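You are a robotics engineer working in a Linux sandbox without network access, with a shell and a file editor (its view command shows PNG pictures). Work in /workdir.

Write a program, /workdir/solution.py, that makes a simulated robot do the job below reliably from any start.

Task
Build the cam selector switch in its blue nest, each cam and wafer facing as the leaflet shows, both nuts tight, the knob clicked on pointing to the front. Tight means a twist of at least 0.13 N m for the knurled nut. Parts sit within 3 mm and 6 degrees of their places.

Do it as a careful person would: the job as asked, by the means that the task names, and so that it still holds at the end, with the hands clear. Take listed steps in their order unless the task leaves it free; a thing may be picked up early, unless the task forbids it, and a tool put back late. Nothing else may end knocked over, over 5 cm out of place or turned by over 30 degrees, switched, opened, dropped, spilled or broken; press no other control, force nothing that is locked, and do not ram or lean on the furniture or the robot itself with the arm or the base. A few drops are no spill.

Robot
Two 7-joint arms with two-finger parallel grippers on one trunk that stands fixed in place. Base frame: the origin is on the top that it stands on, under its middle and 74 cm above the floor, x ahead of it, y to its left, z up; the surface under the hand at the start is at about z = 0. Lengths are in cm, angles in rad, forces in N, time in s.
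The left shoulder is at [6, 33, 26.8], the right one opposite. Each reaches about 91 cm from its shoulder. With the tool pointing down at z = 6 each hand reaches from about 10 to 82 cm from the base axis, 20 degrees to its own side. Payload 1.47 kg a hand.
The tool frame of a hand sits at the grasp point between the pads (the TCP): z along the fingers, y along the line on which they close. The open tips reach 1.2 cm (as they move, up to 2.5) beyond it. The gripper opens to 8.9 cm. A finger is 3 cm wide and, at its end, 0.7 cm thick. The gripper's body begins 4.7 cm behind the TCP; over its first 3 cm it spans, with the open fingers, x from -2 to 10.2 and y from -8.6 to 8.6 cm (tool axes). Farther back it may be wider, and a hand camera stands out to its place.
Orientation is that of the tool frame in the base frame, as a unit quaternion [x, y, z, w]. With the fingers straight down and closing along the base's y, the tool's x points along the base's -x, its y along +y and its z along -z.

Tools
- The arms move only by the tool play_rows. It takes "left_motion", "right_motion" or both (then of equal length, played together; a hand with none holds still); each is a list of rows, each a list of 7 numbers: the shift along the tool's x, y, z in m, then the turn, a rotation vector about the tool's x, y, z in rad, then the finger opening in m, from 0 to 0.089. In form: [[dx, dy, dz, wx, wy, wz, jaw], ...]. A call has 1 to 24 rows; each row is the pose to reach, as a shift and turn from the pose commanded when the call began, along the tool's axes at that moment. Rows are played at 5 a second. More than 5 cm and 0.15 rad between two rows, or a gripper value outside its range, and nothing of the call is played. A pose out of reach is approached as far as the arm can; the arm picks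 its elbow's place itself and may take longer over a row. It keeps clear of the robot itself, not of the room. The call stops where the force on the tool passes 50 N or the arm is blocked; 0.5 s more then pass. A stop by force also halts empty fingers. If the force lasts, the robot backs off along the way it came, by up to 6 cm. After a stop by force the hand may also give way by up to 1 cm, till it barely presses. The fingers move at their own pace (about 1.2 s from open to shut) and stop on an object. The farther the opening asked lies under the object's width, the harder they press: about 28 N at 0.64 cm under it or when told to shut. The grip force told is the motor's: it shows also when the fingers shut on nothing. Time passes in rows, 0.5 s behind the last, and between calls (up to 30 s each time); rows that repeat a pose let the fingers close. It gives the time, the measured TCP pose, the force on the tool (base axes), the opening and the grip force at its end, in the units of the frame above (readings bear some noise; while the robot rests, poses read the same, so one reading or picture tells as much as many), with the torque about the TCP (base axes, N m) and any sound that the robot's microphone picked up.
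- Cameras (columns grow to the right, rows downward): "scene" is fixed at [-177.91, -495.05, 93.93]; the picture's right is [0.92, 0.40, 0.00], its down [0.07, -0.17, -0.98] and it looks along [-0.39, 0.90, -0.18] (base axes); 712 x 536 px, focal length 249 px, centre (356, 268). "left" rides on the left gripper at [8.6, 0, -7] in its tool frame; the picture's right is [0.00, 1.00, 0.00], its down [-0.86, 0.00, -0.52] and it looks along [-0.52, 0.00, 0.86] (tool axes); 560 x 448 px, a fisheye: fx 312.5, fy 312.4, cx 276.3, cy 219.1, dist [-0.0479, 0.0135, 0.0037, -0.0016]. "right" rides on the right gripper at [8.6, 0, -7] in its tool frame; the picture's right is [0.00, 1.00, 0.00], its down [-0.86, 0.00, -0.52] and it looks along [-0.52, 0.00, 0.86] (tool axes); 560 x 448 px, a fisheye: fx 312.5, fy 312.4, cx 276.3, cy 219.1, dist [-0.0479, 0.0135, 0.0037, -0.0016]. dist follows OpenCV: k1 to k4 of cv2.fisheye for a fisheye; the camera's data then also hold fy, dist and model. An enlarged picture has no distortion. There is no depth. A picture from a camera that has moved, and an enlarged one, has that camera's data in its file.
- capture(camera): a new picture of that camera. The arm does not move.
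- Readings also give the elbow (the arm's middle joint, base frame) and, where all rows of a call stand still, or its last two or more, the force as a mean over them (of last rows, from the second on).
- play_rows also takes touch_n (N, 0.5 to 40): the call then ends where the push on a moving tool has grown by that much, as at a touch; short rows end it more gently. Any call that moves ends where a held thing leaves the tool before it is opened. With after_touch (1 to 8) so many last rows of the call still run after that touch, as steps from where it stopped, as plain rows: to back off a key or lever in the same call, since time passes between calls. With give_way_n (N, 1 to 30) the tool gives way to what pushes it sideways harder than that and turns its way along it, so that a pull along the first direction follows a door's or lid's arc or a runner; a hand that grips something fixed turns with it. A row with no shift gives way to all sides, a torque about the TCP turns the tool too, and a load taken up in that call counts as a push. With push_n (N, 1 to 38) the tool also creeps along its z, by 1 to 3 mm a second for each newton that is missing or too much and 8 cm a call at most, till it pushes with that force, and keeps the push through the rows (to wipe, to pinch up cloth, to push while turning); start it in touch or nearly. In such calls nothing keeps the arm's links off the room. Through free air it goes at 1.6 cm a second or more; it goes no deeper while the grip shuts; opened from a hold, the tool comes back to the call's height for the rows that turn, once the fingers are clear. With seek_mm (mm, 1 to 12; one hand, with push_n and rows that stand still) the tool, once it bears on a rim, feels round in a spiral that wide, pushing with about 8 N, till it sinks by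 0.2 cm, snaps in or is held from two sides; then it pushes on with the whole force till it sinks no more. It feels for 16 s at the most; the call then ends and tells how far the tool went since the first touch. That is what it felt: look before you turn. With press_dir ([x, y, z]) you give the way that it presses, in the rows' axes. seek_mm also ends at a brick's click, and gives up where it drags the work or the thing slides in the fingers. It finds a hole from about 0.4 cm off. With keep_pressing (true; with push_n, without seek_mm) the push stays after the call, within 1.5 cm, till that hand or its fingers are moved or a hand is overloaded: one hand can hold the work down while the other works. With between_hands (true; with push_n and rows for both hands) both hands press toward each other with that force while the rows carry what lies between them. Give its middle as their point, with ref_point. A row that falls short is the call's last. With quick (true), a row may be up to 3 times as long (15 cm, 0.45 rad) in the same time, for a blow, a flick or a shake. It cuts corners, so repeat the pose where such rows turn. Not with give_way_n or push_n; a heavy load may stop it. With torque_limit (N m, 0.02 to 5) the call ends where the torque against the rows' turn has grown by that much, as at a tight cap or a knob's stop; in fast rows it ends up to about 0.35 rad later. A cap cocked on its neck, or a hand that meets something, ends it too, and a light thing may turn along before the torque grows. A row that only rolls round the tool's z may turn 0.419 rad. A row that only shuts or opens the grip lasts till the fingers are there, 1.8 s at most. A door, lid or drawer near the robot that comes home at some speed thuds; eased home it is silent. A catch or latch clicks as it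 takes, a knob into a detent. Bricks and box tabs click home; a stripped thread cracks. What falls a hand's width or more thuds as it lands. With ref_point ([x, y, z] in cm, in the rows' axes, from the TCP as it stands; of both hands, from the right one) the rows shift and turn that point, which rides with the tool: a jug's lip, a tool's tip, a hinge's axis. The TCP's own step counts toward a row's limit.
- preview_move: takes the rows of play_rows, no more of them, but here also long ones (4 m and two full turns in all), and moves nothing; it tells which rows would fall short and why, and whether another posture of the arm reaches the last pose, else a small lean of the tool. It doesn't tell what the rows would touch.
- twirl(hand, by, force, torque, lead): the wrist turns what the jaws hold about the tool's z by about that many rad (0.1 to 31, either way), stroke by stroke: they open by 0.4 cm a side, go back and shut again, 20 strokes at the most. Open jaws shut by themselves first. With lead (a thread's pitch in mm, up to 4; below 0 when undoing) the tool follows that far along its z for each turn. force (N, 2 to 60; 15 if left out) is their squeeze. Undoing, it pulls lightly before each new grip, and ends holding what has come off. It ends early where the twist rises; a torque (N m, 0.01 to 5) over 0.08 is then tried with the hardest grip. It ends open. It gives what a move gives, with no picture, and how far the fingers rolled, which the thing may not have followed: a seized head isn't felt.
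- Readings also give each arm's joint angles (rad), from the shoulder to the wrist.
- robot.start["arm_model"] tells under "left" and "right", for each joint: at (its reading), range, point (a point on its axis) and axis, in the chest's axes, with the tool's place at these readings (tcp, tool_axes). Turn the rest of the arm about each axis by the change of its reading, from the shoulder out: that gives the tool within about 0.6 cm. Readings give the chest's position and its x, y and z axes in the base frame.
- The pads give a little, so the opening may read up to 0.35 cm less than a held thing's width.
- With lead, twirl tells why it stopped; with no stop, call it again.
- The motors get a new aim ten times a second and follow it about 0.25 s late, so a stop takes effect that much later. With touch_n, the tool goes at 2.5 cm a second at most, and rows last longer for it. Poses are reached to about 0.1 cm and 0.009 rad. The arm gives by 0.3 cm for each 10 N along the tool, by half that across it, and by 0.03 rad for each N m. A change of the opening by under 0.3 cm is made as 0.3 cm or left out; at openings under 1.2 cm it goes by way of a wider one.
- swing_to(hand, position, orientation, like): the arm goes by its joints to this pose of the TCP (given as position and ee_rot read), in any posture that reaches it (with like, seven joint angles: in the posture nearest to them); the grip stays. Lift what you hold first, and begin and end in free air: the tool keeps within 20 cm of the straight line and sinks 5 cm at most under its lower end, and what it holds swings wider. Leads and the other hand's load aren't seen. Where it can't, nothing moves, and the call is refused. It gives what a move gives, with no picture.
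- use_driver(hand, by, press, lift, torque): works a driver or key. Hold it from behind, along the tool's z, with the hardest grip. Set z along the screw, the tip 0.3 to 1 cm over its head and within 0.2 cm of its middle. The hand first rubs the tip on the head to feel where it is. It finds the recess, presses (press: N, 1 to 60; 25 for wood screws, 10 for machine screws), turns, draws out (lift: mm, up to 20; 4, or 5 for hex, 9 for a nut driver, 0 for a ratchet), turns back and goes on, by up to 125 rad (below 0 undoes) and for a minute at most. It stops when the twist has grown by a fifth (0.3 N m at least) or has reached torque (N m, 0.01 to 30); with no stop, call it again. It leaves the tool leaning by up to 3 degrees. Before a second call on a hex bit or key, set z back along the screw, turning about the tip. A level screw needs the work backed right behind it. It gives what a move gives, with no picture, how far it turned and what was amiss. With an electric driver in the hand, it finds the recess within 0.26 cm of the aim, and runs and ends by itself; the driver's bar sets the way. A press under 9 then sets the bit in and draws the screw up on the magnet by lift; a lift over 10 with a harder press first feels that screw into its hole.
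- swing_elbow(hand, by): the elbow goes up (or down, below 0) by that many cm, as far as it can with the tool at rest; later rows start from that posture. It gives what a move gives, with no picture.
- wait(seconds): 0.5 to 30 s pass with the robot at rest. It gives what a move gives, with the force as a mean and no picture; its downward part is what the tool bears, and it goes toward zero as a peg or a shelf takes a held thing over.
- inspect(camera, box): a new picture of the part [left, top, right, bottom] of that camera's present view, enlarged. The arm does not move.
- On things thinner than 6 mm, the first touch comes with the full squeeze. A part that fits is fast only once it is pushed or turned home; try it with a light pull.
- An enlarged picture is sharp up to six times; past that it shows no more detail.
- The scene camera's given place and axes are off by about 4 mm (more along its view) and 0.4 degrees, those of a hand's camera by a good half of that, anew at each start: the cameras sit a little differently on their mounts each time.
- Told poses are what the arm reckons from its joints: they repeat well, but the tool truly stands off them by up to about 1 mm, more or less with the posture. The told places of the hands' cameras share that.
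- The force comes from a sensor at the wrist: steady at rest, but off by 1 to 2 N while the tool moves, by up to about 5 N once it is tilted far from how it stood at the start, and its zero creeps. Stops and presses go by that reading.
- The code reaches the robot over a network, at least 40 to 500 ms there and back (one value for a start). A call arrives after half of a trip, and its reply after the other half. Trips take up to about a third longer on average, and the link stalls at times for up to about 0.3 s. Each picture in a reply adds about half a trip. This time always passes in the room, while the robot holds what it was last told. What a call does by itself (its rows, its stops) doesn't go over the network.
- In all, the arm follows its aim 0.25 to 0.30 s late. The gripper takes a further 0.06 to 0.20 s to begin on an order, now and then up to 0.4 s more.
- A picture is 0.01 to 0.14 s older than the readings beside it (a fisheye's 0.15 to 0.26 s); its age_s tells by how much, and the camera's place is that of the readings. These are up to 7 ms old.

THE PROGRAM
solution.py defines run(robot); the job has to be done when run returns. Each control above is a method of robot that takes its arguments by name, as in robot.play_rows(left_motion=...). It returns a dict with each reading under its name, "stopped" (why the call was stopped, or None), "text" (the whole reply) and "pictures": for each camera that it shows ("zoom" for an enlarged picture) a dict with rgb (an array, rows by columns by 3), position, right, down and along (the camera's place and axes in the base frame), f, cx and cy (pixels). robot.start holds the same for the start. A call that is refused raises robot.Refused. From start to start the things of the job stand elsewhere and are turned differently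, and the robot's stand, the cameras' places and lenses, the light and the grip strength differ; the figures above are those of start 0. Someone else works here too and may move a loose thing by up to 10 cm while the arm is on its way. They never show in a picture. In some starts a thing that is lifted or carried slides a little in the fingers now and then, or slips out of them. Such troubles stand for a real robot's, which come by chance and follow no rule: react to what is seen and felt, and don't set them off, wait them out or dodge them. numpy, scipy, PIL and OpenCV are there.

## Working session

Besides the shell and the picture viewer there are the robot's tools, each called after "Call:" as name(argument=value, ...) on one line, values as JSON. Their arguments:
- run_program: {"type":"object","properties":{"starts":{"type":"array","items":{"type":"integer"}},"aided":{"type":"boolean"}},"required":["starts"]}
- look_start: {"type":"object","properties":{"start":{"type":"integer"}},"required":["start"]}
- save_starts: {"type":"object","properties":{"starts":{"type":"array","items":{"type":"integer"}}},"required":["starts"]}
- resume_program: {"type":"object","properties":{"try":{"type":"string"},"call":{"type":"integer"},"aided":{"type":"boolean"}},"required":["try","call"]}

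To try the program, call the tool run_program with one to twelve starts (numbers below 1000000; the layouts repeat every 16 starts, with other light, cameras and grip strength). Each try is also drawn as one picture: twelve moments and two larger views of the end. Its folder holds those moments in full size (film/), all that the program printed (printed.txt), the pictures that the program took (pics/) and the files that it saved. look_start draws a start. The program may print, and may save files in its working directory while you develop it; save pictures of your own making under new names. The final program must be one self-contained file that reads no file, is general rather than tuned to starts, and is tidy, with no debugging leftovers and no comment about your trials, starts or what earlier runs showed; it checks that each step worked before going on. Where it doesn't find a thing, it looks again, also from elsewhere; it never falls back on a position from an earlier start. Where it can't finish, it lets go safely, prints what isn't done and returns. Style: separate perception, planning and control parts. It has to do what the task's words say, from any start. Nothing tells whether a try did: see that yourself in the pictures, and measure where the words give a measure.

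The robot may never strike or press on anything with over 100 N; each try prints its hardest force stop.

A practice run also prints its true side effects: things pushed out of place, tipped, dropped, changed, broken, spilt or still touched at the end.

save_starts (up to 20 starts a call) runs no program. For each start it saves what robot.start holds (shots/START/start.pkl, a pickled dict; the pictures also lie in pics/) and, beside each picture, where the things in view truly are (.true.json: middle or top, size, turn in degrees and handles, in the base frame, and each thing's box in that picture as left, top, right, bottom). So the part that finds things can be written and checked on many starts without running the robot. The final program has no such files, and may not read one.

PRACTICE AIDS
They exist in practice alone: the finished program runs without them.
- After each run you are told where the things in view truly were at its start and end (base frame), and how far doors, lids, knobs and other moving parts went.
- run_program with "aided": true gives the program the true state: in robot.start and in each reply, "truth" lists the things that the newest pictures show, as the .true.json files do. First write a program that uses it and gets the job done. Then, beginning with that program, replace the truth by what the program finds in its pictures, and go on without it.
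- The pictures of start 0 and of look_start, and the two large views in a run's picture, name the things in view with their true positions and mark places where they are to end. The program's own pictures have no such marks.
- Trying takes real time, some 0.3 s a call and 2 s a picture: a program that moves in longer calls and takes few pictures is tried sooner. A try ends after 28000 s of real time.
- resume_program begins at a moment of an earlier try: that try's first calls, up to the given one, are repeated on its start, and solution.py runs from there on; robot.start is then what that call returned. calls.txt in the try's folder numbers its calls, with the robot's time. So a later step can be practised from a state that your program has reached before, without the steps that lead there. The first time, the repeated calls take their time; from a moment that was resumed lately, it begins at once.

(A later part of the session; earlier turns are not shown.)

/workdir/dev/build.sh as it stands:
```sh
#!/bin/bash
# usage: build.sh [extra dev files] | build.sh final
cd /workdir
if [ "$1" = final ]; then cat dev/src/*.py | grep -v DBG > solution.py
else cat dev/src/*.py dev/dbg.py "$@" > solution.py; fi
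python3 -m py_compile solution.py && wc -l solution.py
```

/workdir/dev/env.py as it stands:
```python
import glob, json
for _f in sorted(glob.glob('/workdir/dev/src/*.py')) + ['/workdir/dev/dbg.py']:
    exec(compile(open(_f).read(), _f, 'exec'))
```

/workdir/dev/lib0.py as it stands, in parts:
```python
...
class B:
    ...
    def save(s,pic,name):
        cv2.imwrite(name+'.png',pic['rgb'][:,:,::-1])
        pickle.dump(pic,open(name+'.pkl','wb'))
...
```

```bash
cd /workdir; sed -n 200,540p dev/src/50_job.py
```

```text
        if fit.share > 0.6:
            arm.hold = inverse(fit.pose) @ arm.tool
        else: snap('heldbad', picture, [(arm.load.shape, fit.pose)])  # DBG
        return fit.share > 0.6

    @staticmethod
    def let_go(arm):
        """Opens the fingers, or shuts them again where something blocks them; tells whether the part is free."""
        pose, held = arm.load_pose, arm.opening
        arm.set_jaw(arm.grasp.release)
        if arm.opening < held + 0.15:
            arm.set_jaw(0)
            print('DBG blocked', arm.load.name)
            return False
        arm.load.pose, arm.load = pose, None
        return True

    def _draw_back(self, arm, part):
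        """Leaves a part that was set down; one that was let go on its edge falls over, and is looked at anew."""
        if tilt_of(part.pose) > 0.3:
            arm.set_jaw(arm.grasp.release + 0.8)
            arm.move(backed(arm.aim, 4), step=0.4)
            self.scout.find_again(arm, part)
        arm.rise()

    def put_down(self, arm, places):
        """Sets the held part on the bench, at the first of the places that the arm gets to."""
        part = arm.load
        for place in places:
            tool = place @ arm.hold
            arrived = arm.carry(raised(tool, 3), tool) and arm.move(arm.aim)
            self.check_load(arm)
            if arrived:
                self.measure_load(arm, arm.zoom(apply(arm.load_pose, arm.load.shape.corners), 1.0))
                arm.move(raised(place @ arm.hold, -0.1), step=0.2, touch_n=3)
                self.check_load(arm)
                if self.let_go(arm):
                    self.scene.loose.append(part)
                    self._draw_back(arm, part)
                    return
            self.planner.failed.append((arm, tool))
        raise Trouble(f"the {part.name} could not be set down")

    def move_aside(self, things):
        """Takes the first of the things that can be taken to an open spot."""
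        for thing in things:
            plan = self.planner.relocation(thing)
            if plan:
                self.pick(plan)
                self.put_down(plan.arm, [plan.target])
                return
        raise Slip("is out of reach", self.scout.idle_arm, things[0])

    def unload(self, arm):
        """Sets down what is still in the fingers: on an open spot, or else where it was taken from."""
        self.put_down(arm, self.planner.set_down_places(arm)[:4] + [arm.load.pose])


class Builder:
    """Carries out the leaflet's steps."""

    NUT_OPENING = 2.4
    NUT_PITCH = 0.08
    # Shifts in the tool frame to try after a catch; first along x, where its camera judges least well.
    NUDGES = np.array([(0, 0), (-1, 0), (1, 0), (0, 0.7), (0, -0.7)])

    def __init__(self, robot):
        kinematics = {hand: Kinematics(robot.start, hand) for hand in ("left", "right")}
        self.scene = Scene([one.shoulder for one in kinematics.values()])
        self.arms = left, right = [Arm(robot, hand, one, self.scene) for hand, one in kinematics.items()]
        left.partner, right.partner = right, left
        self.planner = Planner(self.scene, self.arms)
        self.scout = Scout(self.arms, self.scene)
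        self.handler = Handler(self.scene, self.planner, self.scout)

    @property
    def anchor(self):
        """The thing that the next part's seat is measured from."""
        return self.scene.built[0] if self.scene.built else self.scene.named("nest")[0]

    # ---- setting a part on

    def _line_up(self, arm, seat, height):
        """Holds the part at that height over its seat, and measures both till they agree."""
        anchor, shape = self.anchor, arm.load.shape
        top = anchor.shape.corners[anchor.shape.corners[:, 2] > anchor.shape.high[2] - 3]
        rigid = [anchor] + [thing for thing in self.scene.built if thing.kind == "nut"]
        for _ in range(4):
            over = raised(anchor.pose @ seat, height) @ arm.hold
            arm.move(over, rest=1)
            self.handler.check_load(arm)
            picture = arm.zoom(np.r_[apply(anchor.pose, top), apply(arm.load_pose, shape.corners)], 0.9)
            if not self.handler.measure_load(arm, picture):
                continue
            others = bodies(thing for thing in self.scene.built if thing not in rigid) + [(shape, arm.load_pose)]
            fit = fit_group(picture, bodies(rigid), others, (0.15, 0.15, 0.08, 0.005, 0.005, 0.025), 0.4,
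                            apply(anchor.pose, (0, 0, anchor.shape.high[2])))
            log('  anchor', show(fit.pose), 'share %.2f' % fit.share); snap('over', picture, [others[-1]] + [(t.shape, fit.pose @ inverse(anchor.pose) @ t.pose) for t in rigid], others)  # DBG
            if fit.share > 0.6:
                self.scene.move_anchor(anchor, fit.pose)
                change = untwist(inverse(over) @ raised(anchor.pose @ seat, height) @ arm.hold)
                if np.linalg.norm(change[:3]) < 0.5 and np.linalg.norm(change[3:]) < 0.06:
                    return
        raise Trouble(f"the {arm.load.name} could not be lined up")

    def _lower(self, arm, seat, spread):
        """Lowers the part along its seat's axis; where it catches, tries that far aside. Tells whether it got down."""
        left, last, rest = np.subtract(DESCENTS[arm.load.kind], (seat[2, 3], seat[2, 3], 0))
        target = self.anchor.pose @ seat
        lift = release_height(Room(arm.grasp.width, arm.grasp.release), target @ arm.hold, self.scene.things)[0]
        if lift is None:
            raise Trouble(f"there is no room to let go of the {arm.load.name}")
        end = max(lift, rest - 0.25) if rest else lift
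        arm.heard_snap = False
        for nudge in self.NUDGES * spread:
            tool = target @ arm.hold @ level(*nudge)
            arm.move(raised(tool, left + 0.5), step=1.0)
            if arm.move(raised(tool, max(min(last, left) - 0.6, end)), step=0.1, touch_n=4) and last - 0.6 > end:
                arm.move(raised(tool, end), step=0.3, touch_n=7)
            self.handler.check_load(arm)
            left = (inverse(target) @ arm.load_pose)[2, 3]
            log('  lift', lift, 'left %.2f' % left, 'side', (inverse(target) @ arm.load_pose)[:2, 3], 'nudge', nudge)  # DBG
            if left < max(lift, rest) + 0.25:
                return True
            print('DBG caught', arm.load.name, '%.2f' % left, nudge)
        return False

    def _set_on(self, arm, seat):
        """Brings the held part onto its seat; where it catches, it is lifted and measured anew."""
        height = DESCENTS[arm.load.kind][0] - seat[2, 3] + 1.5
        tool = self.anchor.pose @ seat @ arm.hold
        arrived = arm.carry(raised(tool, height), raised(tool, 1))
        self.handler.check_load(arm)
        if not arrived:
            self.planner.failed.append((arm, tool))
            raise Trouble(f"the {arm.hand} arm did not get to the nest")
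        for spread in (0.09, 0.16):
            self._line_up(arm, seat, height)
            if self._lower(arm, seat, spread) and self.handler.let_go(arm):
                return
            arm.move(raised(arm.aim, height - (inverse(self.anchor.pose @ seat) @ arm.load_pose)[2, 3]), step=0.5)
        raise Trouble(f"the {arm.load.name} did not go on")

    def _inspect(self, arm, part, target):
        """A fit of the part near its seat, from a picture taken above it."""
        arm.move(raised(arm.aim, max(0.0, NEST_TOP + SHAFT_TOP + 3.5 - arm.aim[2, 3])))
        arm.jaw = WIDEST
        arm.move(arm.aim, rest=2)
        picture = arm.zoom(apply(target, part.shape.corners), 1.0)
        others = bodies(thing for thing in self.scene.built if thing is not part)
        spread = (0.1, 0.1, 0.3, 0.01, 0.01, 0.08 * (part.kind != "nut"))
        fit = fit_pose([picture], part.shape, target, spread, 0.5, others)
        log('  seated', 'share %.2f' % fit.share, untwist(inverse(target) @ fit.pose)); snap('seat', picture, [(part.shape, fit.pose)], others)  # DBG
        return fit

    def _sits(self, arm, part, target, least):
        """Whether at least that share of the part's edges shows at its seat."""
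        fit = self._inspect(arm, part, target)
        off = untwist(inverse(target) @ fit.pose)
        part.pose = flattened(fit.pose) if part.kind == "base" else target
        return fit.share > least and np.linalg.norm(off[:3]) < 0.35 and (abs(off[5]) < 0.1 or part.kind == "knob")

    # ---- fastening

    def _regrip(self, arm, nut, roll):
        """Opens, rolls back to that angle and shuts on the nut; returns the twist that reads as none."""
        arm.set_jaw(self.NUT_OPENING)
        arm.roll_to(roll)
        zero = arm.moment[2]
        arm.set_jaw(0)
        if arm.opening < 1.5:
            raise Slip("is not on its stud", arm, nut)
        return zero

    def _screw_down(self, arm, nut):
        """Turns the nut down its stud in long strokes, then tightens it while reading the twist."""
        arm.move(level(*nut.pose[:2, 3], arm.tool[2, 3], yaw_of(arm.aim @ DOWN)) @ DOWN)
        lowest = arm.aim[2, 3] - 0.55
        for _ in range(16):
            self._regrip(arm, nut, -2.75)
            arm.roll(5.5, np.clip(arm.aim[2, 3] - lowest, 0, self.NUT_PITCH * 5.5 / (2 * np.pi)), torque_limit=0.08)
            if arm.stopped and self._tighten(arm, nut):
                arm.set_jaw(self.NUT_OPENING)
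                return
        arm.set_jaw(self.NUT_OPENING)
        raise Lost("a nut did not get tight")

    def _tighten(self, arm, nut):
        """Turns the nut on in small steps; tells whether it bears well over the twist that is asked."""
        twists = []
        for _ in range(3):
            zero = self._regrip(arm, nut, -1.5)
            for _ in range(14):
                arm.roll(0.1)
                twists = sorted(twists + [arm.moment[2] - zero])
                if len(twists) > 2 and twists[-2] > 0.185:
                    log('DBG tight', len(twists), np.array(twists[-4:]))
                    return True
            if twists[-2] < 0.08:
                break
        print('DBG twists', len(twists), np.array(twists[-4:]))
        return twists[-2] > 0.15

    @staticmethod
    def _on_knob(arm, knob, height, turn=0.0):
        """An upright tool pose on the knob's axis with the pointer between the fingers, or turned from that."""
        yaw = yaw_of(arm.aim @ DOWN)
        yaw += wrap(2 * (yaw_of(knob.pose) + np.pi / 2 + turn - yaw)) / 2
        return level(*knob.pose[:2, 3], knob.pose[2, 3] + height, yaw) @ DOWN

    def _press_home(self, arm, knob):
        """Presses on the knob with a finger tip on either side of its pointer, till it snaps in."""
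        top = self._on_knob(arm, knob, KNOB_HEIGHT + tip_reach(1.3))
        arm.move(raised(top, 1.2))
        arm.set_jaw(1.3)
        unloaded = arm.force[2]
        arm.move(raised(top, -0.3), step=0.1, touch_n=4)
        for _ in range(14):
            if arm.heard_snap or arm.force[2] - unloaded > 41 or not arm.move(raised(arm.aim, -0.12)):
                break
        print('DBG pressed', arm.force, arm.heard_snap)
        arm.move(raised(top, 1.2), step=0.5)

    def _point_to_front(self, arm, knob):
        """Measures the pointer and, where it is off within the knob's play, turns it back."""
        for _ in range(3):
            fit = self._inspect(arm, knob, knob.pose)
            off = wrap(yaw_of(fit.pose) - yaw_of(knob.pose))
            if fit.share > 0.6 and abs(off) < 0.04:
                return
            if fit.share > 0.6:
                print('DBG knob off', off)
                grip = self._on_knob(arm, knob, 0.7 + tip_reach(3.6), off + np.pi / 20)
                arm.set_jaw(4.6)
                if arm.move(raised(grip, 2.0)) and arm.move(grip, step=0.5, touch_n=4):
                    arm.set_jaw(0)
                    arm.roll(off)
                    arm.set_jaw(4.6)
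        raise Lost("the knob was not seen to point to the front")

    def _click_on(self, arm, knob):
        for _ in range(3):
            if not arm.heard_snap:
                self._press_home(arm, knob)
        if not arm.heard_snap:
            raise Lost("the knob did not click")
        self._point_to_front(arm, knob)

    # ---- the steps

    def _loose_parts(self, name):
        """The loose parts of that name, the nearest to the nest first; if none is known, one is searched for."""
        if not any(thing.name == name for thing in self.scene.loose):
            self.scout.search(self.scout.idle_arm, name, self.anchor.pose)
        parts = [thing for thing in self.scene.loose if thing.name == name]
        return sorted(parts, key=lambda part: apart(part.pose, self.anchor.pose))

    def _plan(self, step, attempt):
        """The transfer for a step; or None, after a thing was first moved out of the way or stood upright."""
        targets = [self.anchor.pose @ step.seat @ level(yaw=2 * np.pi * k / step.turns) for k in range(step.turns)]
        parts = self._loose_parts(step.name)
        if not parts:
            covers = [thing for thing in self.scene.loose if apply(thing.pose, thing.shape.corners)[:, 2].mean()
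                      > thing.shape.corners[:, 2].mean() + 0.25]
            if not covers:
                raise Lost(f"no {step.name} was found")
            return self.handler.move_aside(covers)
        for part in parts:
            if not is_toppled(part) and not self.planner.lying_on(part, targets[0]):
                nut = part.kind == "nut"
                plan = self.planner.transfer(part, targets, 14 + 4 * attempt, 0.0 if nut else 0.25, nut)
                if plan:
                    return plan
        return self.handler.move_aside(self.planner.lying_on(parts[0], targets[0]) or parts)

    def _build_in(self, plan):
        arm, part, seat = plan.arm, plan.part, inverse(self.anchor.pose) @ plan.target
        self.handler.pick(plan)
        try:
            self._set_on(arm, seat)
            least = 0.6
        except Slip:
            least = 0.85
            if apart(part.pose, self.anchor.pose @ seat) > 1 or part.kind == "nut":
                raise
        if part.kind == "nut":
            self._screw_down(arm, part)
        if not self._sits(arm, part, self.anchor.pose @ seat, least):
            raise Slip("is not at its seat", arm, part)
        self.scene.built.append(part)
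        if part.kind == "knob":
            self._click_on(arm, part)
        log('DBG', part.name, 'seated', '%.0f s' % arm.reply['clock'])

    def _recover(self, trouble):
        """Frees the hands after something went wrong, and looks for a part that fell."""
        print(f"Trying again: {trouble}.")
        log(f"TROUBLE {trouble}")  # DBG
        if isinstance(trouble, Slip):
            self.scout.find_again(trouble.arm, trouble.part)
        for arm in self.arms:
            if arm.load:
                try:
                    self.handler.unload(arm)
                except Slip as slip:
                    self._recover(slip)

    def _carry_out(self, step):
        for attempt in range(16):
            try:
                plan = self._plan(step, attempt)
                if plan:
                    return self._build_in(plan)
            except Trouble as trouble:
                self._recover(trouble)
        raise Lost(f"the {step.name} could not be built in")

    def run(self):
        try:
            self.scout.prepare()
            for step in STEPS:
                self._carry_out(step)
            print("The switch is built.")
        except (Trouble, Lost) as trouble:
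            missing = [step.name for step in STEPS[len(self.scene.built):]]
            print(f"Not finished: {trouble}. Still to go on: {', '.join(missing) or 'nothing'}.")
        for arm in self.arms:
            if arm.load:
                arm.move(raised(arm.aim, -arm.load_pose[2, 3]), step=0.4, touch_n=3)
                self.handler.let_go(arm)
            arm.park()


def run(robot):
    Builder(robot).run()
```

```bash
cd /workdir; cp -r dev/src dev/src_v6; dev/build.sh final; grep -n "DBG\|log(\|snap(\|keep(\|show(" solution.py | head; awk 'length>120' solution.py | wc -l; python3 -m pyflakes solution.py 2>&1 | head
```

```text
2154 solution.py
440:        merit = np.log(self.pulls(steps, blurs[-1])[0].max(2) + 0.15).sum(1) / 2 - ((ends @ self.prior) * ends).sum(1)
523:    smooth = cv2.GaussianBlur(np.log(rgb + 25), (0, 0), 1.0)
538:    return np.log(colours + 12) @ np.array([[1, -1, 0], [0, -1, 1], [1 / 3] * 3]).T
0
python3.13: No module named pyflakes
```

Call:
run_program(starts=[112,113,114,115,116,117,118,119,120,121])

```text
start 112: the program ran to its end; ended at 820 s after 519 calls; force stops 0; side effects: none; picture: runs/052_start112/film.png
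truly, at the start (base frame, cm): oven thermostat middle [14.8, -2.4, 5.1], turned -31.0 degrees; red switch cam middle [31.9, -17.7, 0.5], turned 26.0 degrees; contact wafer middle [15.1, 20.1, 0.5], turned -85.0 degrees; yellow switch cam middle [35.0, -32.6, 0.5], turned -46.0 degrees; contact wafer middle [41.6, 20.5, 0.5], turned -60.0 degrees; blue switch cam middle [19.3, -32.1, 0.5], turned -85.0 degrees; contact wafer middle [25.4, 42.2, 0.5], turned -139.0 degrees; green switch cam middle [30.4, -26.4, 0.5], turned -168.0 degrees; contact wafer middle [44.8, 40.4, 0.5], turned -109.0 degrees; selector front plate middle [29.9, 13.3, 0.7], turned 180.0 degrees; knurled nut middle [21.5, -13.0, 0.6], turned -128.0 degrees; knurled nut middle [44.2, -19.5, 0.6], turned -96.0 degrees; selector knob middle [25.1, -43.4, 1.0], turned 48.0 degrees; selector switch leaflet middle [60.2, -8.8, 13.3], turned -90.0 degrees
truly, at the end (base frame, cm): oven thermostat middle [30.7, -3.0, 6.3], turned -89.0 degrees; red switch cam middle [30.1, -2.9, 4.6], turned -179.0 degrees; contact wafer middle [30.0, -2.9, 5.7], turned -89.0 degrees; yellow switch cam middle [30.5, -2.6, 5.7], turned 90.0 degrees; contact wafer middle [30.0, -2.9, 4.6], turned -89.0 degrees; blue switch cam middle [30.8, -2.9, 6.7], turned -1.0 degrees; contact wafer middle [30.0, -2.9, 6.8], turned -89.0 degrees; green switch cam middle [30.5, -3.3, 7.8], turned -92.0 degrees; contact wafer middle [30.0, -3.0, 7.9], turned -89.0 degrees; selector front plate middle [30.5, -3.0, 9.2], turned 90.0 degrees; knurled nut middle [30.5, 0.3, 9.3], turned -55.0 degrees; knurled nut middle [30.5, -6.3, 9.3], turned -29.0 degrees; selector knob middle [30.5, -3.0, 11.1], turned -92.0 degrees
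The switch is built.

start 113: the program ran to its end; ended at 899 s after 529 calls; force stops 0; side effects: none; picture: runs/052_start113/film.png
truly, at the start (base frame, cm): oven thermostat middle [14.0, -7.8, 5.1], turned -141.0 degrees; red switch cam middle [20.7, -24.2, 0.5], turned -13.0 degrees; contact wafer middle [24.0, 7.6, 0.5], turned -95.0 degrees; yellow switch cam middle [33.4, -43.7, 0.5], turned 171.0 degrees; contact wafer middle [34.2, 6.3, 0.5], turned -101.0 degrees; blue switch cam middle [13.2, -45.5, 0.5], turned -79.0 degrees; contact wafer middle [22.1, 20.2, 0.5], turned -112.0 degrees; green switch cam middle [27.5, -41.1, 0.5], turned 52.0 degrees; contact wafer middle [37.3, 23.2, 0.5], turned -82.0 degrees; selector front plate middle [42.4, -16.9, 0.7], turned -68.0 degrees; knurled nut middle [34.5, -25.7, 0.6], turned -108.0 degrees; knurled nut middle [26.4, -35.1, 0.6], turned -128.0 degrees; selector knob middle [41.0, -53.7, 1.0], turned -118.0 degrees; selector switch leaflet middle [59.8, -20.7, 13.3], turned -94.0 degrees
truly, at the end (base frame, cm): oven thermostat middle [30.7, -13.0, 6.3], turned -92.0 degrees; red switch cam middle [30.2, -13.0, 4.6], turned 178.0 degrees; contact wafer middle [30.0, -12.9, 5.7], turned -92.0 degrees; yellow switch cam middle [30.5, -12.6, 5.7], turned 88.0 degrees; contact wafer middle [30.0, -13.0, 4.6], turned -92.0 degrees; contact wafer middle [30.0, -13.0, 6.8], turned -92.0 degrees; green switch cam middle [30.5, -13.3, 7.8], turned -92.0 degrees; contact wafer middle [30.0, -12.9, 7.9], turned -92.0 degrees; selector front plate middle [30.6, -13.0, 9.2], turned -92.0 degrees; knurled nut middle [30.6, -9.7, 9.3], turned -34.0 degrees; knurled nut middle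 [30.4, -16.3, 9.3], turned 120.0 degrees; selector knob middle [30.5, -13.0, 11.1], turned -92.0 degrees
The switch is built.

start 114: the program ran to its end; ended at 958 s after 581 calls; force stops 0; side effects: none; picture: runs/052_start114/film.png
truly, at the start (base frame, cm): oven thermostat middle [30.6, -2.1, 5.1], turned 80.0 degrees; red switch cam middle [15.1, -32.4, 0.5], turned -84.0 degrees; contact wafer middle [13.4, 4.2, 0.5], turned -171.0 degrees; yellow switch cam middle [37.8, -41.3, 0.5], turned 5.0 degrees; contact wafer middle [32.7, 11.6, 0.5], turned -114.0 degrees; blue switch cam middle [17.0, -38.4, 0.5], turned -56.0 degrees; contact wafer middle [18.8, 19.9, 0.5], turned -107.0 degrees; green switch cam middle [19.9, -44.0, 0.5], turned -82.0 degrees; contact wafer middle [51.3, 22.1, 0.5], turned -49.0 degrees; selector front plate middle [14.4, -17.0, 0.7], turned -105.0 degrees; knurled nut middle [42.7, -26.8, 0.6], turned -58.0 degrees; knurled nut middle [35.9, -33.6, 0.6], turned -64.0 degrees; selector knob middle [18.3, -62.0, 1.0], turned 64.0 degrees; selector switch leaflet middle [60.1, -24.7, 13.3], turned -92.0 degrees
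truly, at the end (base frame, cm): oven thermostat middle [30.7, -18.0, 6.3], turned -92.0 degrees; red switch cam middle [30.1, -17.9, 4.6], turned 175.0 degrees; contact wafer middle [30.0, -17.9, 4.6], turned -93.0 degrees; yellow switch cam middle [30.5, -17.6, 5.7], turned 88.0 degrees; contact wafer middle [30.0, -17.9, 5.7], turned -92.0 degrees; contact wafer middle [30.0, -17.9, 6.8], turned -92.0 degrees; contact wafer middle [30.0, -18.0, 7.9], turned -92.0 degrees; selector front plate middle [30.5, -18.0, 9.2], turned -92.0 degrees; knurled nut middle [30.6, -14.7, 9.3], turned 12.0 degrees; knurled nut middle [30.4, -21.3, 9.3], turned 6.0 degrees; selector knob middle [30.5, -18.0, 11.1], turned -92.0 degrees
Trying again: the wafer is not where it was seen.
The switch is built.

start 115: the program ran to its end; ended at 1060 s after 729 calls; force stops 0; side effects: none; picture: runs/052_start115/film.png
truly, at the start (base frame, cm): oven thermostat middle [18.5, -6.3, 5.1], turned 55.0 degrees; red switch cam middle [14.4, -28.1, 0.5], turned -38.0 degrees; contact wafer middle [19.1, 6.0, 0.5], turned 117.0 degrees; yellow switch cam middle [40.5, -43.1, 0.5], turned -36.0 degrees; contact wafer middle [30.8, 10.0, 0.5], turned -102.0 degrees; blue switch cam middle [14.8, -35.6, 0.5], turned 83.0 degrees; contact wafer middle [13.7, 18.3, 0.5], turned 51.0 degrees; green switch cam middle [22.3, -39.0, 0.5], turned 104.0 degrees; contact wafer middle [53.4, 22.7, 0.5], turned -120.0 degrees; selector front plate middle [36.4, -2.7, 1.3], turned 83.0 degrees; knurled nut middle [21.7, -24.2, 0.6], turned -91.0 degrees; knurled nut middle [29.6, -32.0, 0.6], turned -127.0 degrees; selector knob middle [41.4, -49.9, 1.0], turned 76.0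 degrees; selector switch leaflet middle [59.2, -23.2, 13.3], turned -84.0 degrees
truly, at the end (base frame, cm): oven thermostat middle [30.7, -13.0, 6.3], turned -92.0 degrees; red switch cam middle [30.1, -13.0, 4.6], turned 178.0 degrees; yellow switch cam middle [30.5, -12.6, 5.7], turned 88.0 degrees; blue switch cam middle [30.8, -13.0, 6.7], turned -2.0 degrees; green switch cam middle [30.4, -13.3, 7.8], turned -92.0 degrees; selector front plate middle [30.5, -13.0, 9.2], turned 88.0 degrees; knurled nut middle [30.4, -16.3, 9.3], turned -26.0 degrees; knurled nut middle [30.6, -9.7, 9.3], turned -57.0 degrees; selector knob middle [30.5, -13.0, 11.1], turned -92.0 degrees
Trying again: the red cam slipped out of the fingers.
Trying again: the yellow cam slipped out of the fingers.
Trying again: the plate slipped out of the fingers.
The switch is built.

start 116: the program ran to its end; ended at 910 s after 585 calls; force stops 0; side effects: none; picture: runs/052_start116/film.png
truly, at the start (base frame, cm): oven thermostat middle [18.5, -7.3, 5.1], turned 49.0 degrees; red switch cam middle [15.1, -34.3, 0.5], turned 107.0 degrees; contact wafer middle [19.0, 8.9, 0.5], turned 58.0 degrees; yellow switch cam middle [33.5, -54.6, 0.5], turned -5.0 degrees; contact wafer middle [41.7, 5.7, 0.5], turned -79.0 degrees; blue switch cam middle [20.3, -48.8, 0.5], turned 145.0 degrees; contact wafer middle [21.9, 24.6, 0.5], turned -114.0 degrees; green switch cam middle [19.8, -32.1, 0.5], turned 102.0 degrees; contact wafer middle [36.9, 27.6, 0.5], turned -62.0 degrees; selector front plate middle [27.4, -26.1, 1.9], turned 50.0 degrees; knurled nut middle [36.3, -29.0, 0.6], turned 74.0 degrees; knurled nut middle [30.5, -36.1, 0.6], turned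 133.0 degrees; selector knob middle [23.8, -55.5, 1.0], turned -108.0 degrees; selector switch leaflet middle [56.4, -30.6, 13.3], turned -105.0 degrees
truly, at the end (base frame, cm): oven thermostat middle [30.7, -18.0, 6.3], turned -92.0 degrees; red switch cam middle [30.1, -17.9, 4.6], turned 178.0 degrees; contact wafer middle [30.0, -18.0, 5.7], turned -92.0 degrees; contact wafer middle [30.0, -18.0, 4.6], turned -92.0 degrees; contact wafer middle [30.0, -17.9, 6.8], turned -92.0 degrees; green switch cam middle [30.4, -18.4, 7.8], turned -92.0 degrees; contact wafer middle [30.0, -18.0, 7.9], turned -92.0 degrees; selector front plate middle [30.5, -18.0, 9.2], turned 88.0 degrees; knurled nut middle [30.6, -14.7, 9.3], turned 142.0 degrees; knurled nut middle [30.4, -21.3, 9.3], turned -162.0 degrees; selector knob middle [30.5, -18.0, 11.1], turned -92.0 degrees
Trying again: the knob needs another grasp.
The switch is built.

start 117: the program ran to its end; ended at 1160 s after 645 calls; force stops 0; side effects: none; picture: runs/052_start117/film.png
truly, at the start (base frame, cm): oven thermostat middle [46.8, 19.5, 5.1], turned 132.0 degrees; red switch cam middle [15.9, -30.1, 0.5], turned -68.0 degrees; contact wafer middle [19.7, 12.2, 0.5], turned -113.0 degrees; yellow switch cam middle [24.8, -28.3, 0.5], turned -39.0 degrees; contact wafer middle [34.4, 25.0, 0.5], turned -101.0 degrees; contact wafer middle [25.8, 37.2, 0.5], turned -101.0 degrees; green switch cam middle [29.4, -22.6, 0.5], turned 37.0 degrees; contact wafer middle [45.6, 36.1, 0.5], turned -122.0 degrees; selector front plate middle [38.8, -33.6, 0.7], turned 73.0 degrees; knurled nut middle [36.8, -13.3, 0.6], turned 35.0 degrees; knurled nut middle [41.2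, -10.8, 0.6], turned -121.0 degrees; selector knob middle [38.7, -42.3, 1.0], turned 46.0 degrees; selector switch leaflet middle [56.8, -13.1, 13.3], turned -88.0 degrees
truly, at the end (base frame, cm): oven thermostat middle [30.7, -3.0, 6.3], turned -92.0 degrees; red switch cam middle [30.2, -3.0, 4.6], turned -175.0 degrees; contact wafer middle [30.0, -3.0, 4.6], turned -92.0 degrees; yellow switch cam middle [30.5, -2.6, 5.7], turned 87.0 degrees; contact wafer middle [30.0, -2.9, 5.7], turned -92.0 degrees; contact wafer middle [30.0, -2.9, 7.9], turned -92.0 degrees; contact wafer middle [30.0, -2.9, 6.8], turned -92.0 degrees; selector front plate middle [30.5, -3.0, 9.2], turned 88.0 degrees; knurled nut middle [30.6, 0.3, 9.3], turned -74.0 degrees; knurled nut middle [30.4, -6.3, 9.3], turned 36.0 degrees; selector knob middle [30.5, -3.0, 11.1], turned -92.0 degrees
Trying again: the wafer slipped out of the fingers.
Trying again: the wafer is not where it was seen.
Trying again: the wafer slipped out of the fingers.
The switch is built.

start 118: the program ran to its end; ended at 1082 s after 604 calls; force stops 0; side effects: none; picture: runs/052_start118/film.png
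truly, at the start (base frame, cm): oven thermostat middle [27.5, 6.0, 5.1], turned -99.0 degrees; red switch cam middle [8.8, -25.2, 0.5], turned -56.0 degrees; contact wafer middle [12.0, 19.9, 0.5], turned -82.0 degrees; yellow switch cam middle [29.0, -41.5, 0.5], turned -95.0 degrees; contact wafer middle [26.2, 20.6, 0.5], turned -94.0 degrees; blue switch cam middle [19.5, -38.0, 0.5], turned -74.0 degrees; contact wafer middle [23.8, 31.4, 0.5], turned -83.0 degrees; green switch cam middle [21.0, -19.1, 0.5], turned -7.0 degrees; contact wafer middle [38.2, 33.7, 0.5], turned -62.0 degrees; selector front plate middle [11.3, -5.8, 0.7], turned 99.0 degrees; knurled nut middle [37.4, -10.1, 0.6], turned -76.0 degrees; knurled nut middle [33.2, -27.3, 0.6], turned -66.0 degrees; selector knob middle [16.2, -47.4, 1.0], turned -109.0 degrees; selector switch leaflet middle [52.7, -5.2, 13.3], turned -85.0 degrees
truly, at the end (base frame, cm): oven thermostat middle [25.7, -8.0, 6.3], turned -92.0 degrees; red switch cam middle [25.2, -8.0, 4.6], turned 178.0 degrees; contact wafer middle [25.0, -8.0, 6.8], turned -92.0 degrees; yellow switch cam middle [25.5, -7.6, 5.7], turned 88.0 degrees; contact wafer middle [25.0, -8.0, 4.6], turned -92.0 degrees; blue switch cam middle [25.8, -8.0, 6.7], turned -2.0 degrees; contact wafer middle [25.0, -7.9, 7.9], turned -92.0 degrees; green switch cam middle [25.5, -8.3, 7.8], turned -92.0 degrees; contact wafer middle [25.0, -8.0, 5.7], turned -92.0 degrees; selector front plate middle [25.5, -8.0, 9.2], turned 88.0 degrees; knurled nut middle [25.6, -4.7, 9.3], turned 88.0 degrees; knurled nut middle [25.4, -11.3, 9.3], turned -113.0 degrees; selector knob middle [25.5, -8.0, 11.1], turned -92.0 degrees
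The switch is built.

start 119: the program ran to its end; ended at 1009 s after 654 calls; force stops 0; side effects: none; picture: runs/052_start119/film.png
truly, at the start (base frame, cm): oven thermostat middle [27.3, -1.2, 5.1], turned -120.0 degrees; red switch cam middle [19.0, -43.6, 0.5], turned -69.0 degrees; contact wafer middle [15.7, 3.9, 0.5], turned -93.0 degrees; yellow switch cam middle [36.4, -53.3, 0.5], turned -49.0 degrees; contact wafer middle [40.1, 6.7, 0.5], turned 1.0 degrees; blue switch cam middle [20.1, -50.6, 0.5], turned -66.0 degrees; contact wafer middle [27.6, 13.6, 0.5], turned -124.0 degrees; green switch cam middle [42.7, -41.2, 0.5], turned 44.0 degrees; contact wafer middle [43.4, 18.9, 0.5], turned -122.0 degrees; selector front plate middle [18.6, -59.2, 0.7], turned 52.0 degrees; knurled nut middle [30.5, -35.0, 0.6], turned -98.0 degrees; knurled nut middle [34.9, -33.1, 0.6], turned -69.0 degrees; selector knob middle [35.3, -64.6, 1.0], turned 151.0 degrees; selector switch leaflet middle [58.1, -20.7, 13.3], turned -86.0 degrees
truly, at the end (base frame, cm): oven thermostat middle [30.7, -18.0, 6.3], turned -92.0 degrees; contact wafer middle [30.0, -17.9, 4.6], turned -92.0 degrees; yellow switch cam middle [30.5, -17.6, 5.7], turned 88.0 degrees; contact wafer middle [30.0, -17.9, 5.7], turned -92.0 degrees; contact wafer middle [30.0, -17.9, 6.8], turned -92.0 degrees; green switch cam middle [30.5, -18.3, 7.8], turned -92.0 degrees; contact wafer middle [30.0, -18.0, 7.9], turned -91.0 degrees; selector front plate middle [30.5, -18.0, 9.2], turned 88.0 degrees; knurled nut middle [30.4, -21.3, 9.3], turned -122.0 degrees; knurled nut middle [30.6, -14.7, 9.3], turned -2.0 degrees; selector knob middle [30.5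, -18.0, 11.1], turned -92.0 degrees
Trying again: the green cam slipped out of the fingers.
Trying again: the plate is not at its seat.
The switch is built.

start 120: the program ran to its end; ended at 910 s after 556 calls; force stops 0; side effects: none; picture: runs/052_start120/film.png
truly, at the start (base frame, cm): oven thermostat middle [10.0, -17.9, 5.1], turned 17.0 degrees; red switch cam middle [16.8, -39.0, 0.5], turned -55.0 degrees; contact wafer middle [13.8, 4.6, 0.5], turned -73.0 degrees; yellow switch cam middle [32.9, -40.9, 0.5], turned -22.0 degrees; contact wafer middle [28.5, 6.1, 0.5], turned -130.0 degrees; blue switch cam middle [22.2, -49.8, 0.5], turned -123.0 degrees; contact wafer middle [15.9, 15.2, 0.5], turned 163.0 degrees; green switch cam middle [35.0, -46.0, 0.5], turned 97.0 degrees; contact wafer middle [34.9, 19.9, 0.5], turned -119.0 degrees; selector front plate middle [38.1, -54.3, 0.7], turned -42.0 degrees; knurled nut middle [25.2, -29.0, 0.6], turned -153.0 degrees; knurled nut middle [33.3, -35.7, 0.6], turned -118.0 degrees; selector knob middle [25.4, -56.4, 1.0], turned -107.0 degrees; selector switch leaflet middle [51.8, -12.8, 13.3], turned -104.0 degrees
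truly, at the end (base frame, cm): oven thermostat middle [25.7, -18.0, 6.3], turned -92.0 degrees; contact wafer middle [25.0, -17.9, 5.7], turned -92.0 degrees; yellow switch cam middle [25.5, -17.6, 5.7], turned 87.0 degrees; contact wafer middle [25.0, -17.9, 4.6], turned -92.0 degrees; contact wafer middle [25.0, -17.9, 6.8], turned -92.0 degrees; green switch cam middle [25.5, -18.3, 7.8], turned -93.0 degrees; contact wafer middle [25.0, -17.9, 7.9], turned -92.0 degrees; selector front plate middle [25.5, -17.9, 9.2], turned 88.0 degrees; knurled nut middle [25.6, -14.7, 9.3], turned -84.0 degrees; knurled nut middle [25.4, -21.3, 9.3], turned -144.0 degrees; selector knob middle [25.5, -18.0, 11.1], turned -92.0 degrees
The switch is built.

start 121: the program ran to its end; ended at 1262 s after 648 calls; force stops 0; side effects: none; picture: runs/052_start121/film.png
truly, at the start (base frame, cm): oven thermostat middle [11.4, -8.5, 5.1], turned 171.0 degrees; red switch cam middle [12.9, -19.8, 0.5], turned -64.0 degrees; contact wafer middle [18.1, 23.8, 0.5], turned -100.0 degrees; yellow switch cam middle [26.9, -39.2, 0.5], turned -42.0 degrees; contact wafer middle [44.2, 26.5, 0.5], turned -45.0 degrees; blue switch cam middle [21.4, -22.4, 0.5], turned -140.0 degrees; contact wafer middle [21.5, 39.3, 0.5], turned -68.0 degrees; green switch cam middle [32.7, -28.8, 0.5], turned 59.0 degrees; contact wafer middle [33.7, 41.3, 0.5], turned -78.0 degrees; selector front plate middle [30.3, -23.4, 1.7], turned -56.0 degrees; knurled nut middle [34.6, -12.4, 0.6], turned -96.0 degrees; selector knob middle [32.9, -45.2, 1.0], turned -142.0 degrees; selector switch leaflet middle [48.4, -8.2, 13.3], turned -86.0 degrees
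truly, at the end (base frame, cm): oven thermostat middle [30.7, -3.0, 6.3], turned -92.0 degrees; contact wafer middle [30.0, -3.0, 6.8], turned -92.0 degrees; contact wafer middle [30.0, -2.9, 4.6], turned -92.0 degrees; contact wafer middle [30.0, -3.0, 7.9], turned -92.0 degrees; contact wafer middle [30.0, -2.9, 5.7], turned -93.0 degrees; selector front plate middle [30.6, -3.0, 9.2], turned -92.0 degrees; knurled nut middle [30.6, 0.3, 9.3], turned 161.0 degrees; knurled nut middle [30.4, -6.3, 9.3], turned 54.0 degrees; selector knob middle [30.5, -3.0, 11.1], turned -92.0 degrees
Trying again: the wafer slipped out of the fingers.
Trying again: the right arm did not get to the wafer.
Trying again: the nut is not where it was seen.
The switch is built.
```

```bash
cd /workdir; ls runs/052_start117 runs/052_start117/pics | head -150 | tr '\n' ' '; echo; head -c 1500 runs/052_start117/calls.txt; grep -c . runs/052_start117/calls.txt; cat runs/052_start117/printed.txt
```

```text
runs/052_start117: calls.txt film film.png pics printed.txt solution.py  runs/052_start117/pics: 000_left.json 000_left.png 000_right.json 000_right.png 000_scene.json 000_scene.png 007_left.json 007_left.png 011_left.json 011_left.png 015_left.json 015_left.png 019_left.json 019_left.png 025_right.json 025_right.png 029_right.json 029_right.png 033_right.json 033_right.png 037_right.json 037_right.png 044_zoom.json 044_zoom.png 048_zoom.json 048_zoom.png 051_zoom.json 051_zoom.png 056_zoom.json 056_zoom.png 060_zoom.json 060_zoom.png 073_zoom.json 073_zoom.png 076_zoom.json 076_zoom.png 080_zoom.json 080_zoom.png 084_zoom.json 084_zoom.png 088_zoom.json 088_zoom.png 096_zoom.json 096_zoom.png 107_zoom.json 107_zoom.png 116_zoom.json 116_zoom.png 123_zoom.json 123_zoom.png 134_zoom.json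 134_zoom.png 143_zoom.json 143_zoom.png 154_zoom.json 154_zoom.png 162_zoom.json 162_zoom.png 173_zoom.json 173_zoom.png 186_right.json 186_right.png 189_right.json 189_right.png 192_right.json 192_right.png 196_zoom.json 196_zoom.png 199_zoom.json 199_zoom.png 202_zoom.json 202_zoom.png 208_zoom.json 208_zoom.png 219_zoom.json 219_zoom.png 228_zoom.json 228_zoom.png 238_zoom.json 238_zoom.png 248_zoom.json 248_zoom.png 256_zoom.json 256_zoom.png 262_zoom.json 262_zoom.png 266_left.json 266_left.png 269_left.json 269_left.png 272_left.json 272_left.png 275_zoom.json 275_zoom.png 278_zoom.json 278_zoom.png 282_zoom.json 282_zoom.png 291_zoom.json 291_zoom.png 303_right.json 303_right.png 306_right.json 306_right.png 310_right.json 310_right.png 313_zoom.json 313_zoom.png 316_zoom.json 316_zoom.png 319_zoom.json 319_zoom.png 325_zoom.json 325_zoom.png 335_zoom.json 335_zoom.png 344_zoom.json 344_zoom.png 354_zoom.json 354_zoom.png 364_zoom.json 364_zoom.png 372_zoom.json 372_zoom.png 384_zoom.json 384_zoom.png 391_zoom.json 391_zoom.png 398_zoom.json 398_zoom.png 408_zoom.json 408_zoom.png 417_zoom.json 417_zoom.png 423_zoom.json 423_zoom.png 433_zoom.json 433_zoom.png 441_zoom.json 441_zoom.png 447_zoom.json 
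1 1.0 s play_rows
2 2.0 s play_rows
3 6.1 s swing_to
4 9.6 s swing_to
5 10.6 s play_rows
6 10.9 s capture
7 12.9 s swing_to
8 13.9 s play_rows
9 14.2 s capture
10 17.6 s swing_to
11 18.7 s play_rows
12 18.9 s capture
13 24.0 s swing_to
14 25.0 s play_rows
15 25.3 s capture
16 27.8 s swing_to
17 32.4 s swing_to
18 34.7 s swing_to
19 35.7 s play_rows
20 36.0 s capture
21 38.0 s swing_to
22 39.0 s play_rows
23 39.3 s capture
24 42.8 s swing_to
25 43.8 s play_rows
26 44.1 s capture
27 49.1 s swing_to
28 50.1 s play_rows
29 50.4 s capture
30 58.4 s swing_to
31 58.7 s preview_move
32 59.7 s play_rows
33 60.7 s play_rows
34 61.7 s play_rows
35 62.0 s inspect
36 64.0 s play_rows
37 65.0 s play_rows
38 65.3 s inspect
39 67.9 s play_rows
40 68.9 s play_rows
41 69.2 s inspect
42 70.9 s play_rows
43 72.0 s play_rows
44 73.0 s play_rows
45 73.2 s inspect
46 75.8 s play_rows
47 76.9 s play_rows
48 77.1 s inspect
49 79.3 s play_rows
50 81.8 s swing_to
51 85.4 s swing_to
52 87.7 s swing_to
53 90.2 s swing_to
54 90.5 s preview_move
55 92.3 s play_rows
56 93.3 s play_rows
57 94.5 s play_rows
58 94.8 s inspect
59 96.7 s play_rows
60 97.8 s play_rows
61 98.0 s inspect
62 100.6 s play_rows
63 101.6 s play_rows
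64 101.9 s inspect
65 103.7 s play_rows
66 104.7 s play_rows
67 105.8 s play_rows
68 106.0 s inspect
69 108.6 s play_rows
70 109.6 s play_rows
71 109.9 s inspect
72 125.1 s play_rows
73 127.3 s play_rows
74 130.7 s swing_to
75 130.9 s preview_move
76 132.6 s play_rows
77 132.8 s inspect
78 645
Trying again: the wafer slipped out of the fingers.
Trying again: the wafer is not where it was seen.
Trying again: the wafer slipped out of the fingers.
The switch is built.
```

View /workdir/runs/052_start117/film.png

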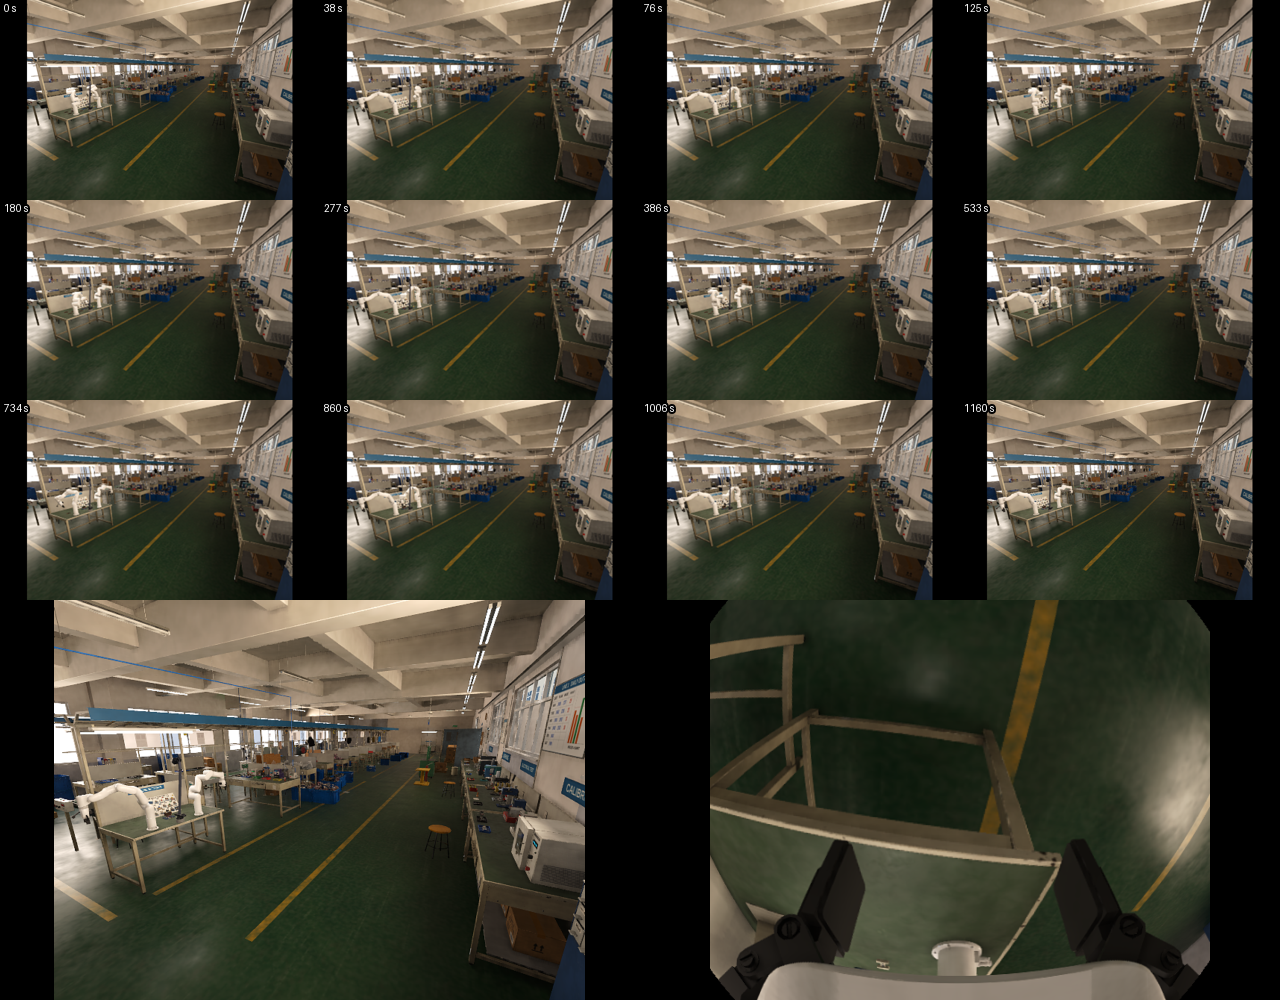

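```bash
cd /workdir; python3 - <<'E'
from PIL import Image, ImageDraw
names=['134_zoom','143_zoom','154_zoom','162_zoom','173_zoom','186_right','196_zoom','208_zoom','219_zoom','228_zoom','238_zoom','248_zoom']
W=400
im=Image.new('RGB',(W*4,W*3))
for i,n in enumerate(names):
    a=Image.open(f'runs/052_start117/pics/{n}.png').convert('RGB'); a.thumbnail((W,W)); ImageDraw.Draw(a).text((5,5),n,fill='yellow'); im.paste(a,(i%4*W,i//4*W))
im.save('/tmp/a.png')
E
```

```text
(no output)
```

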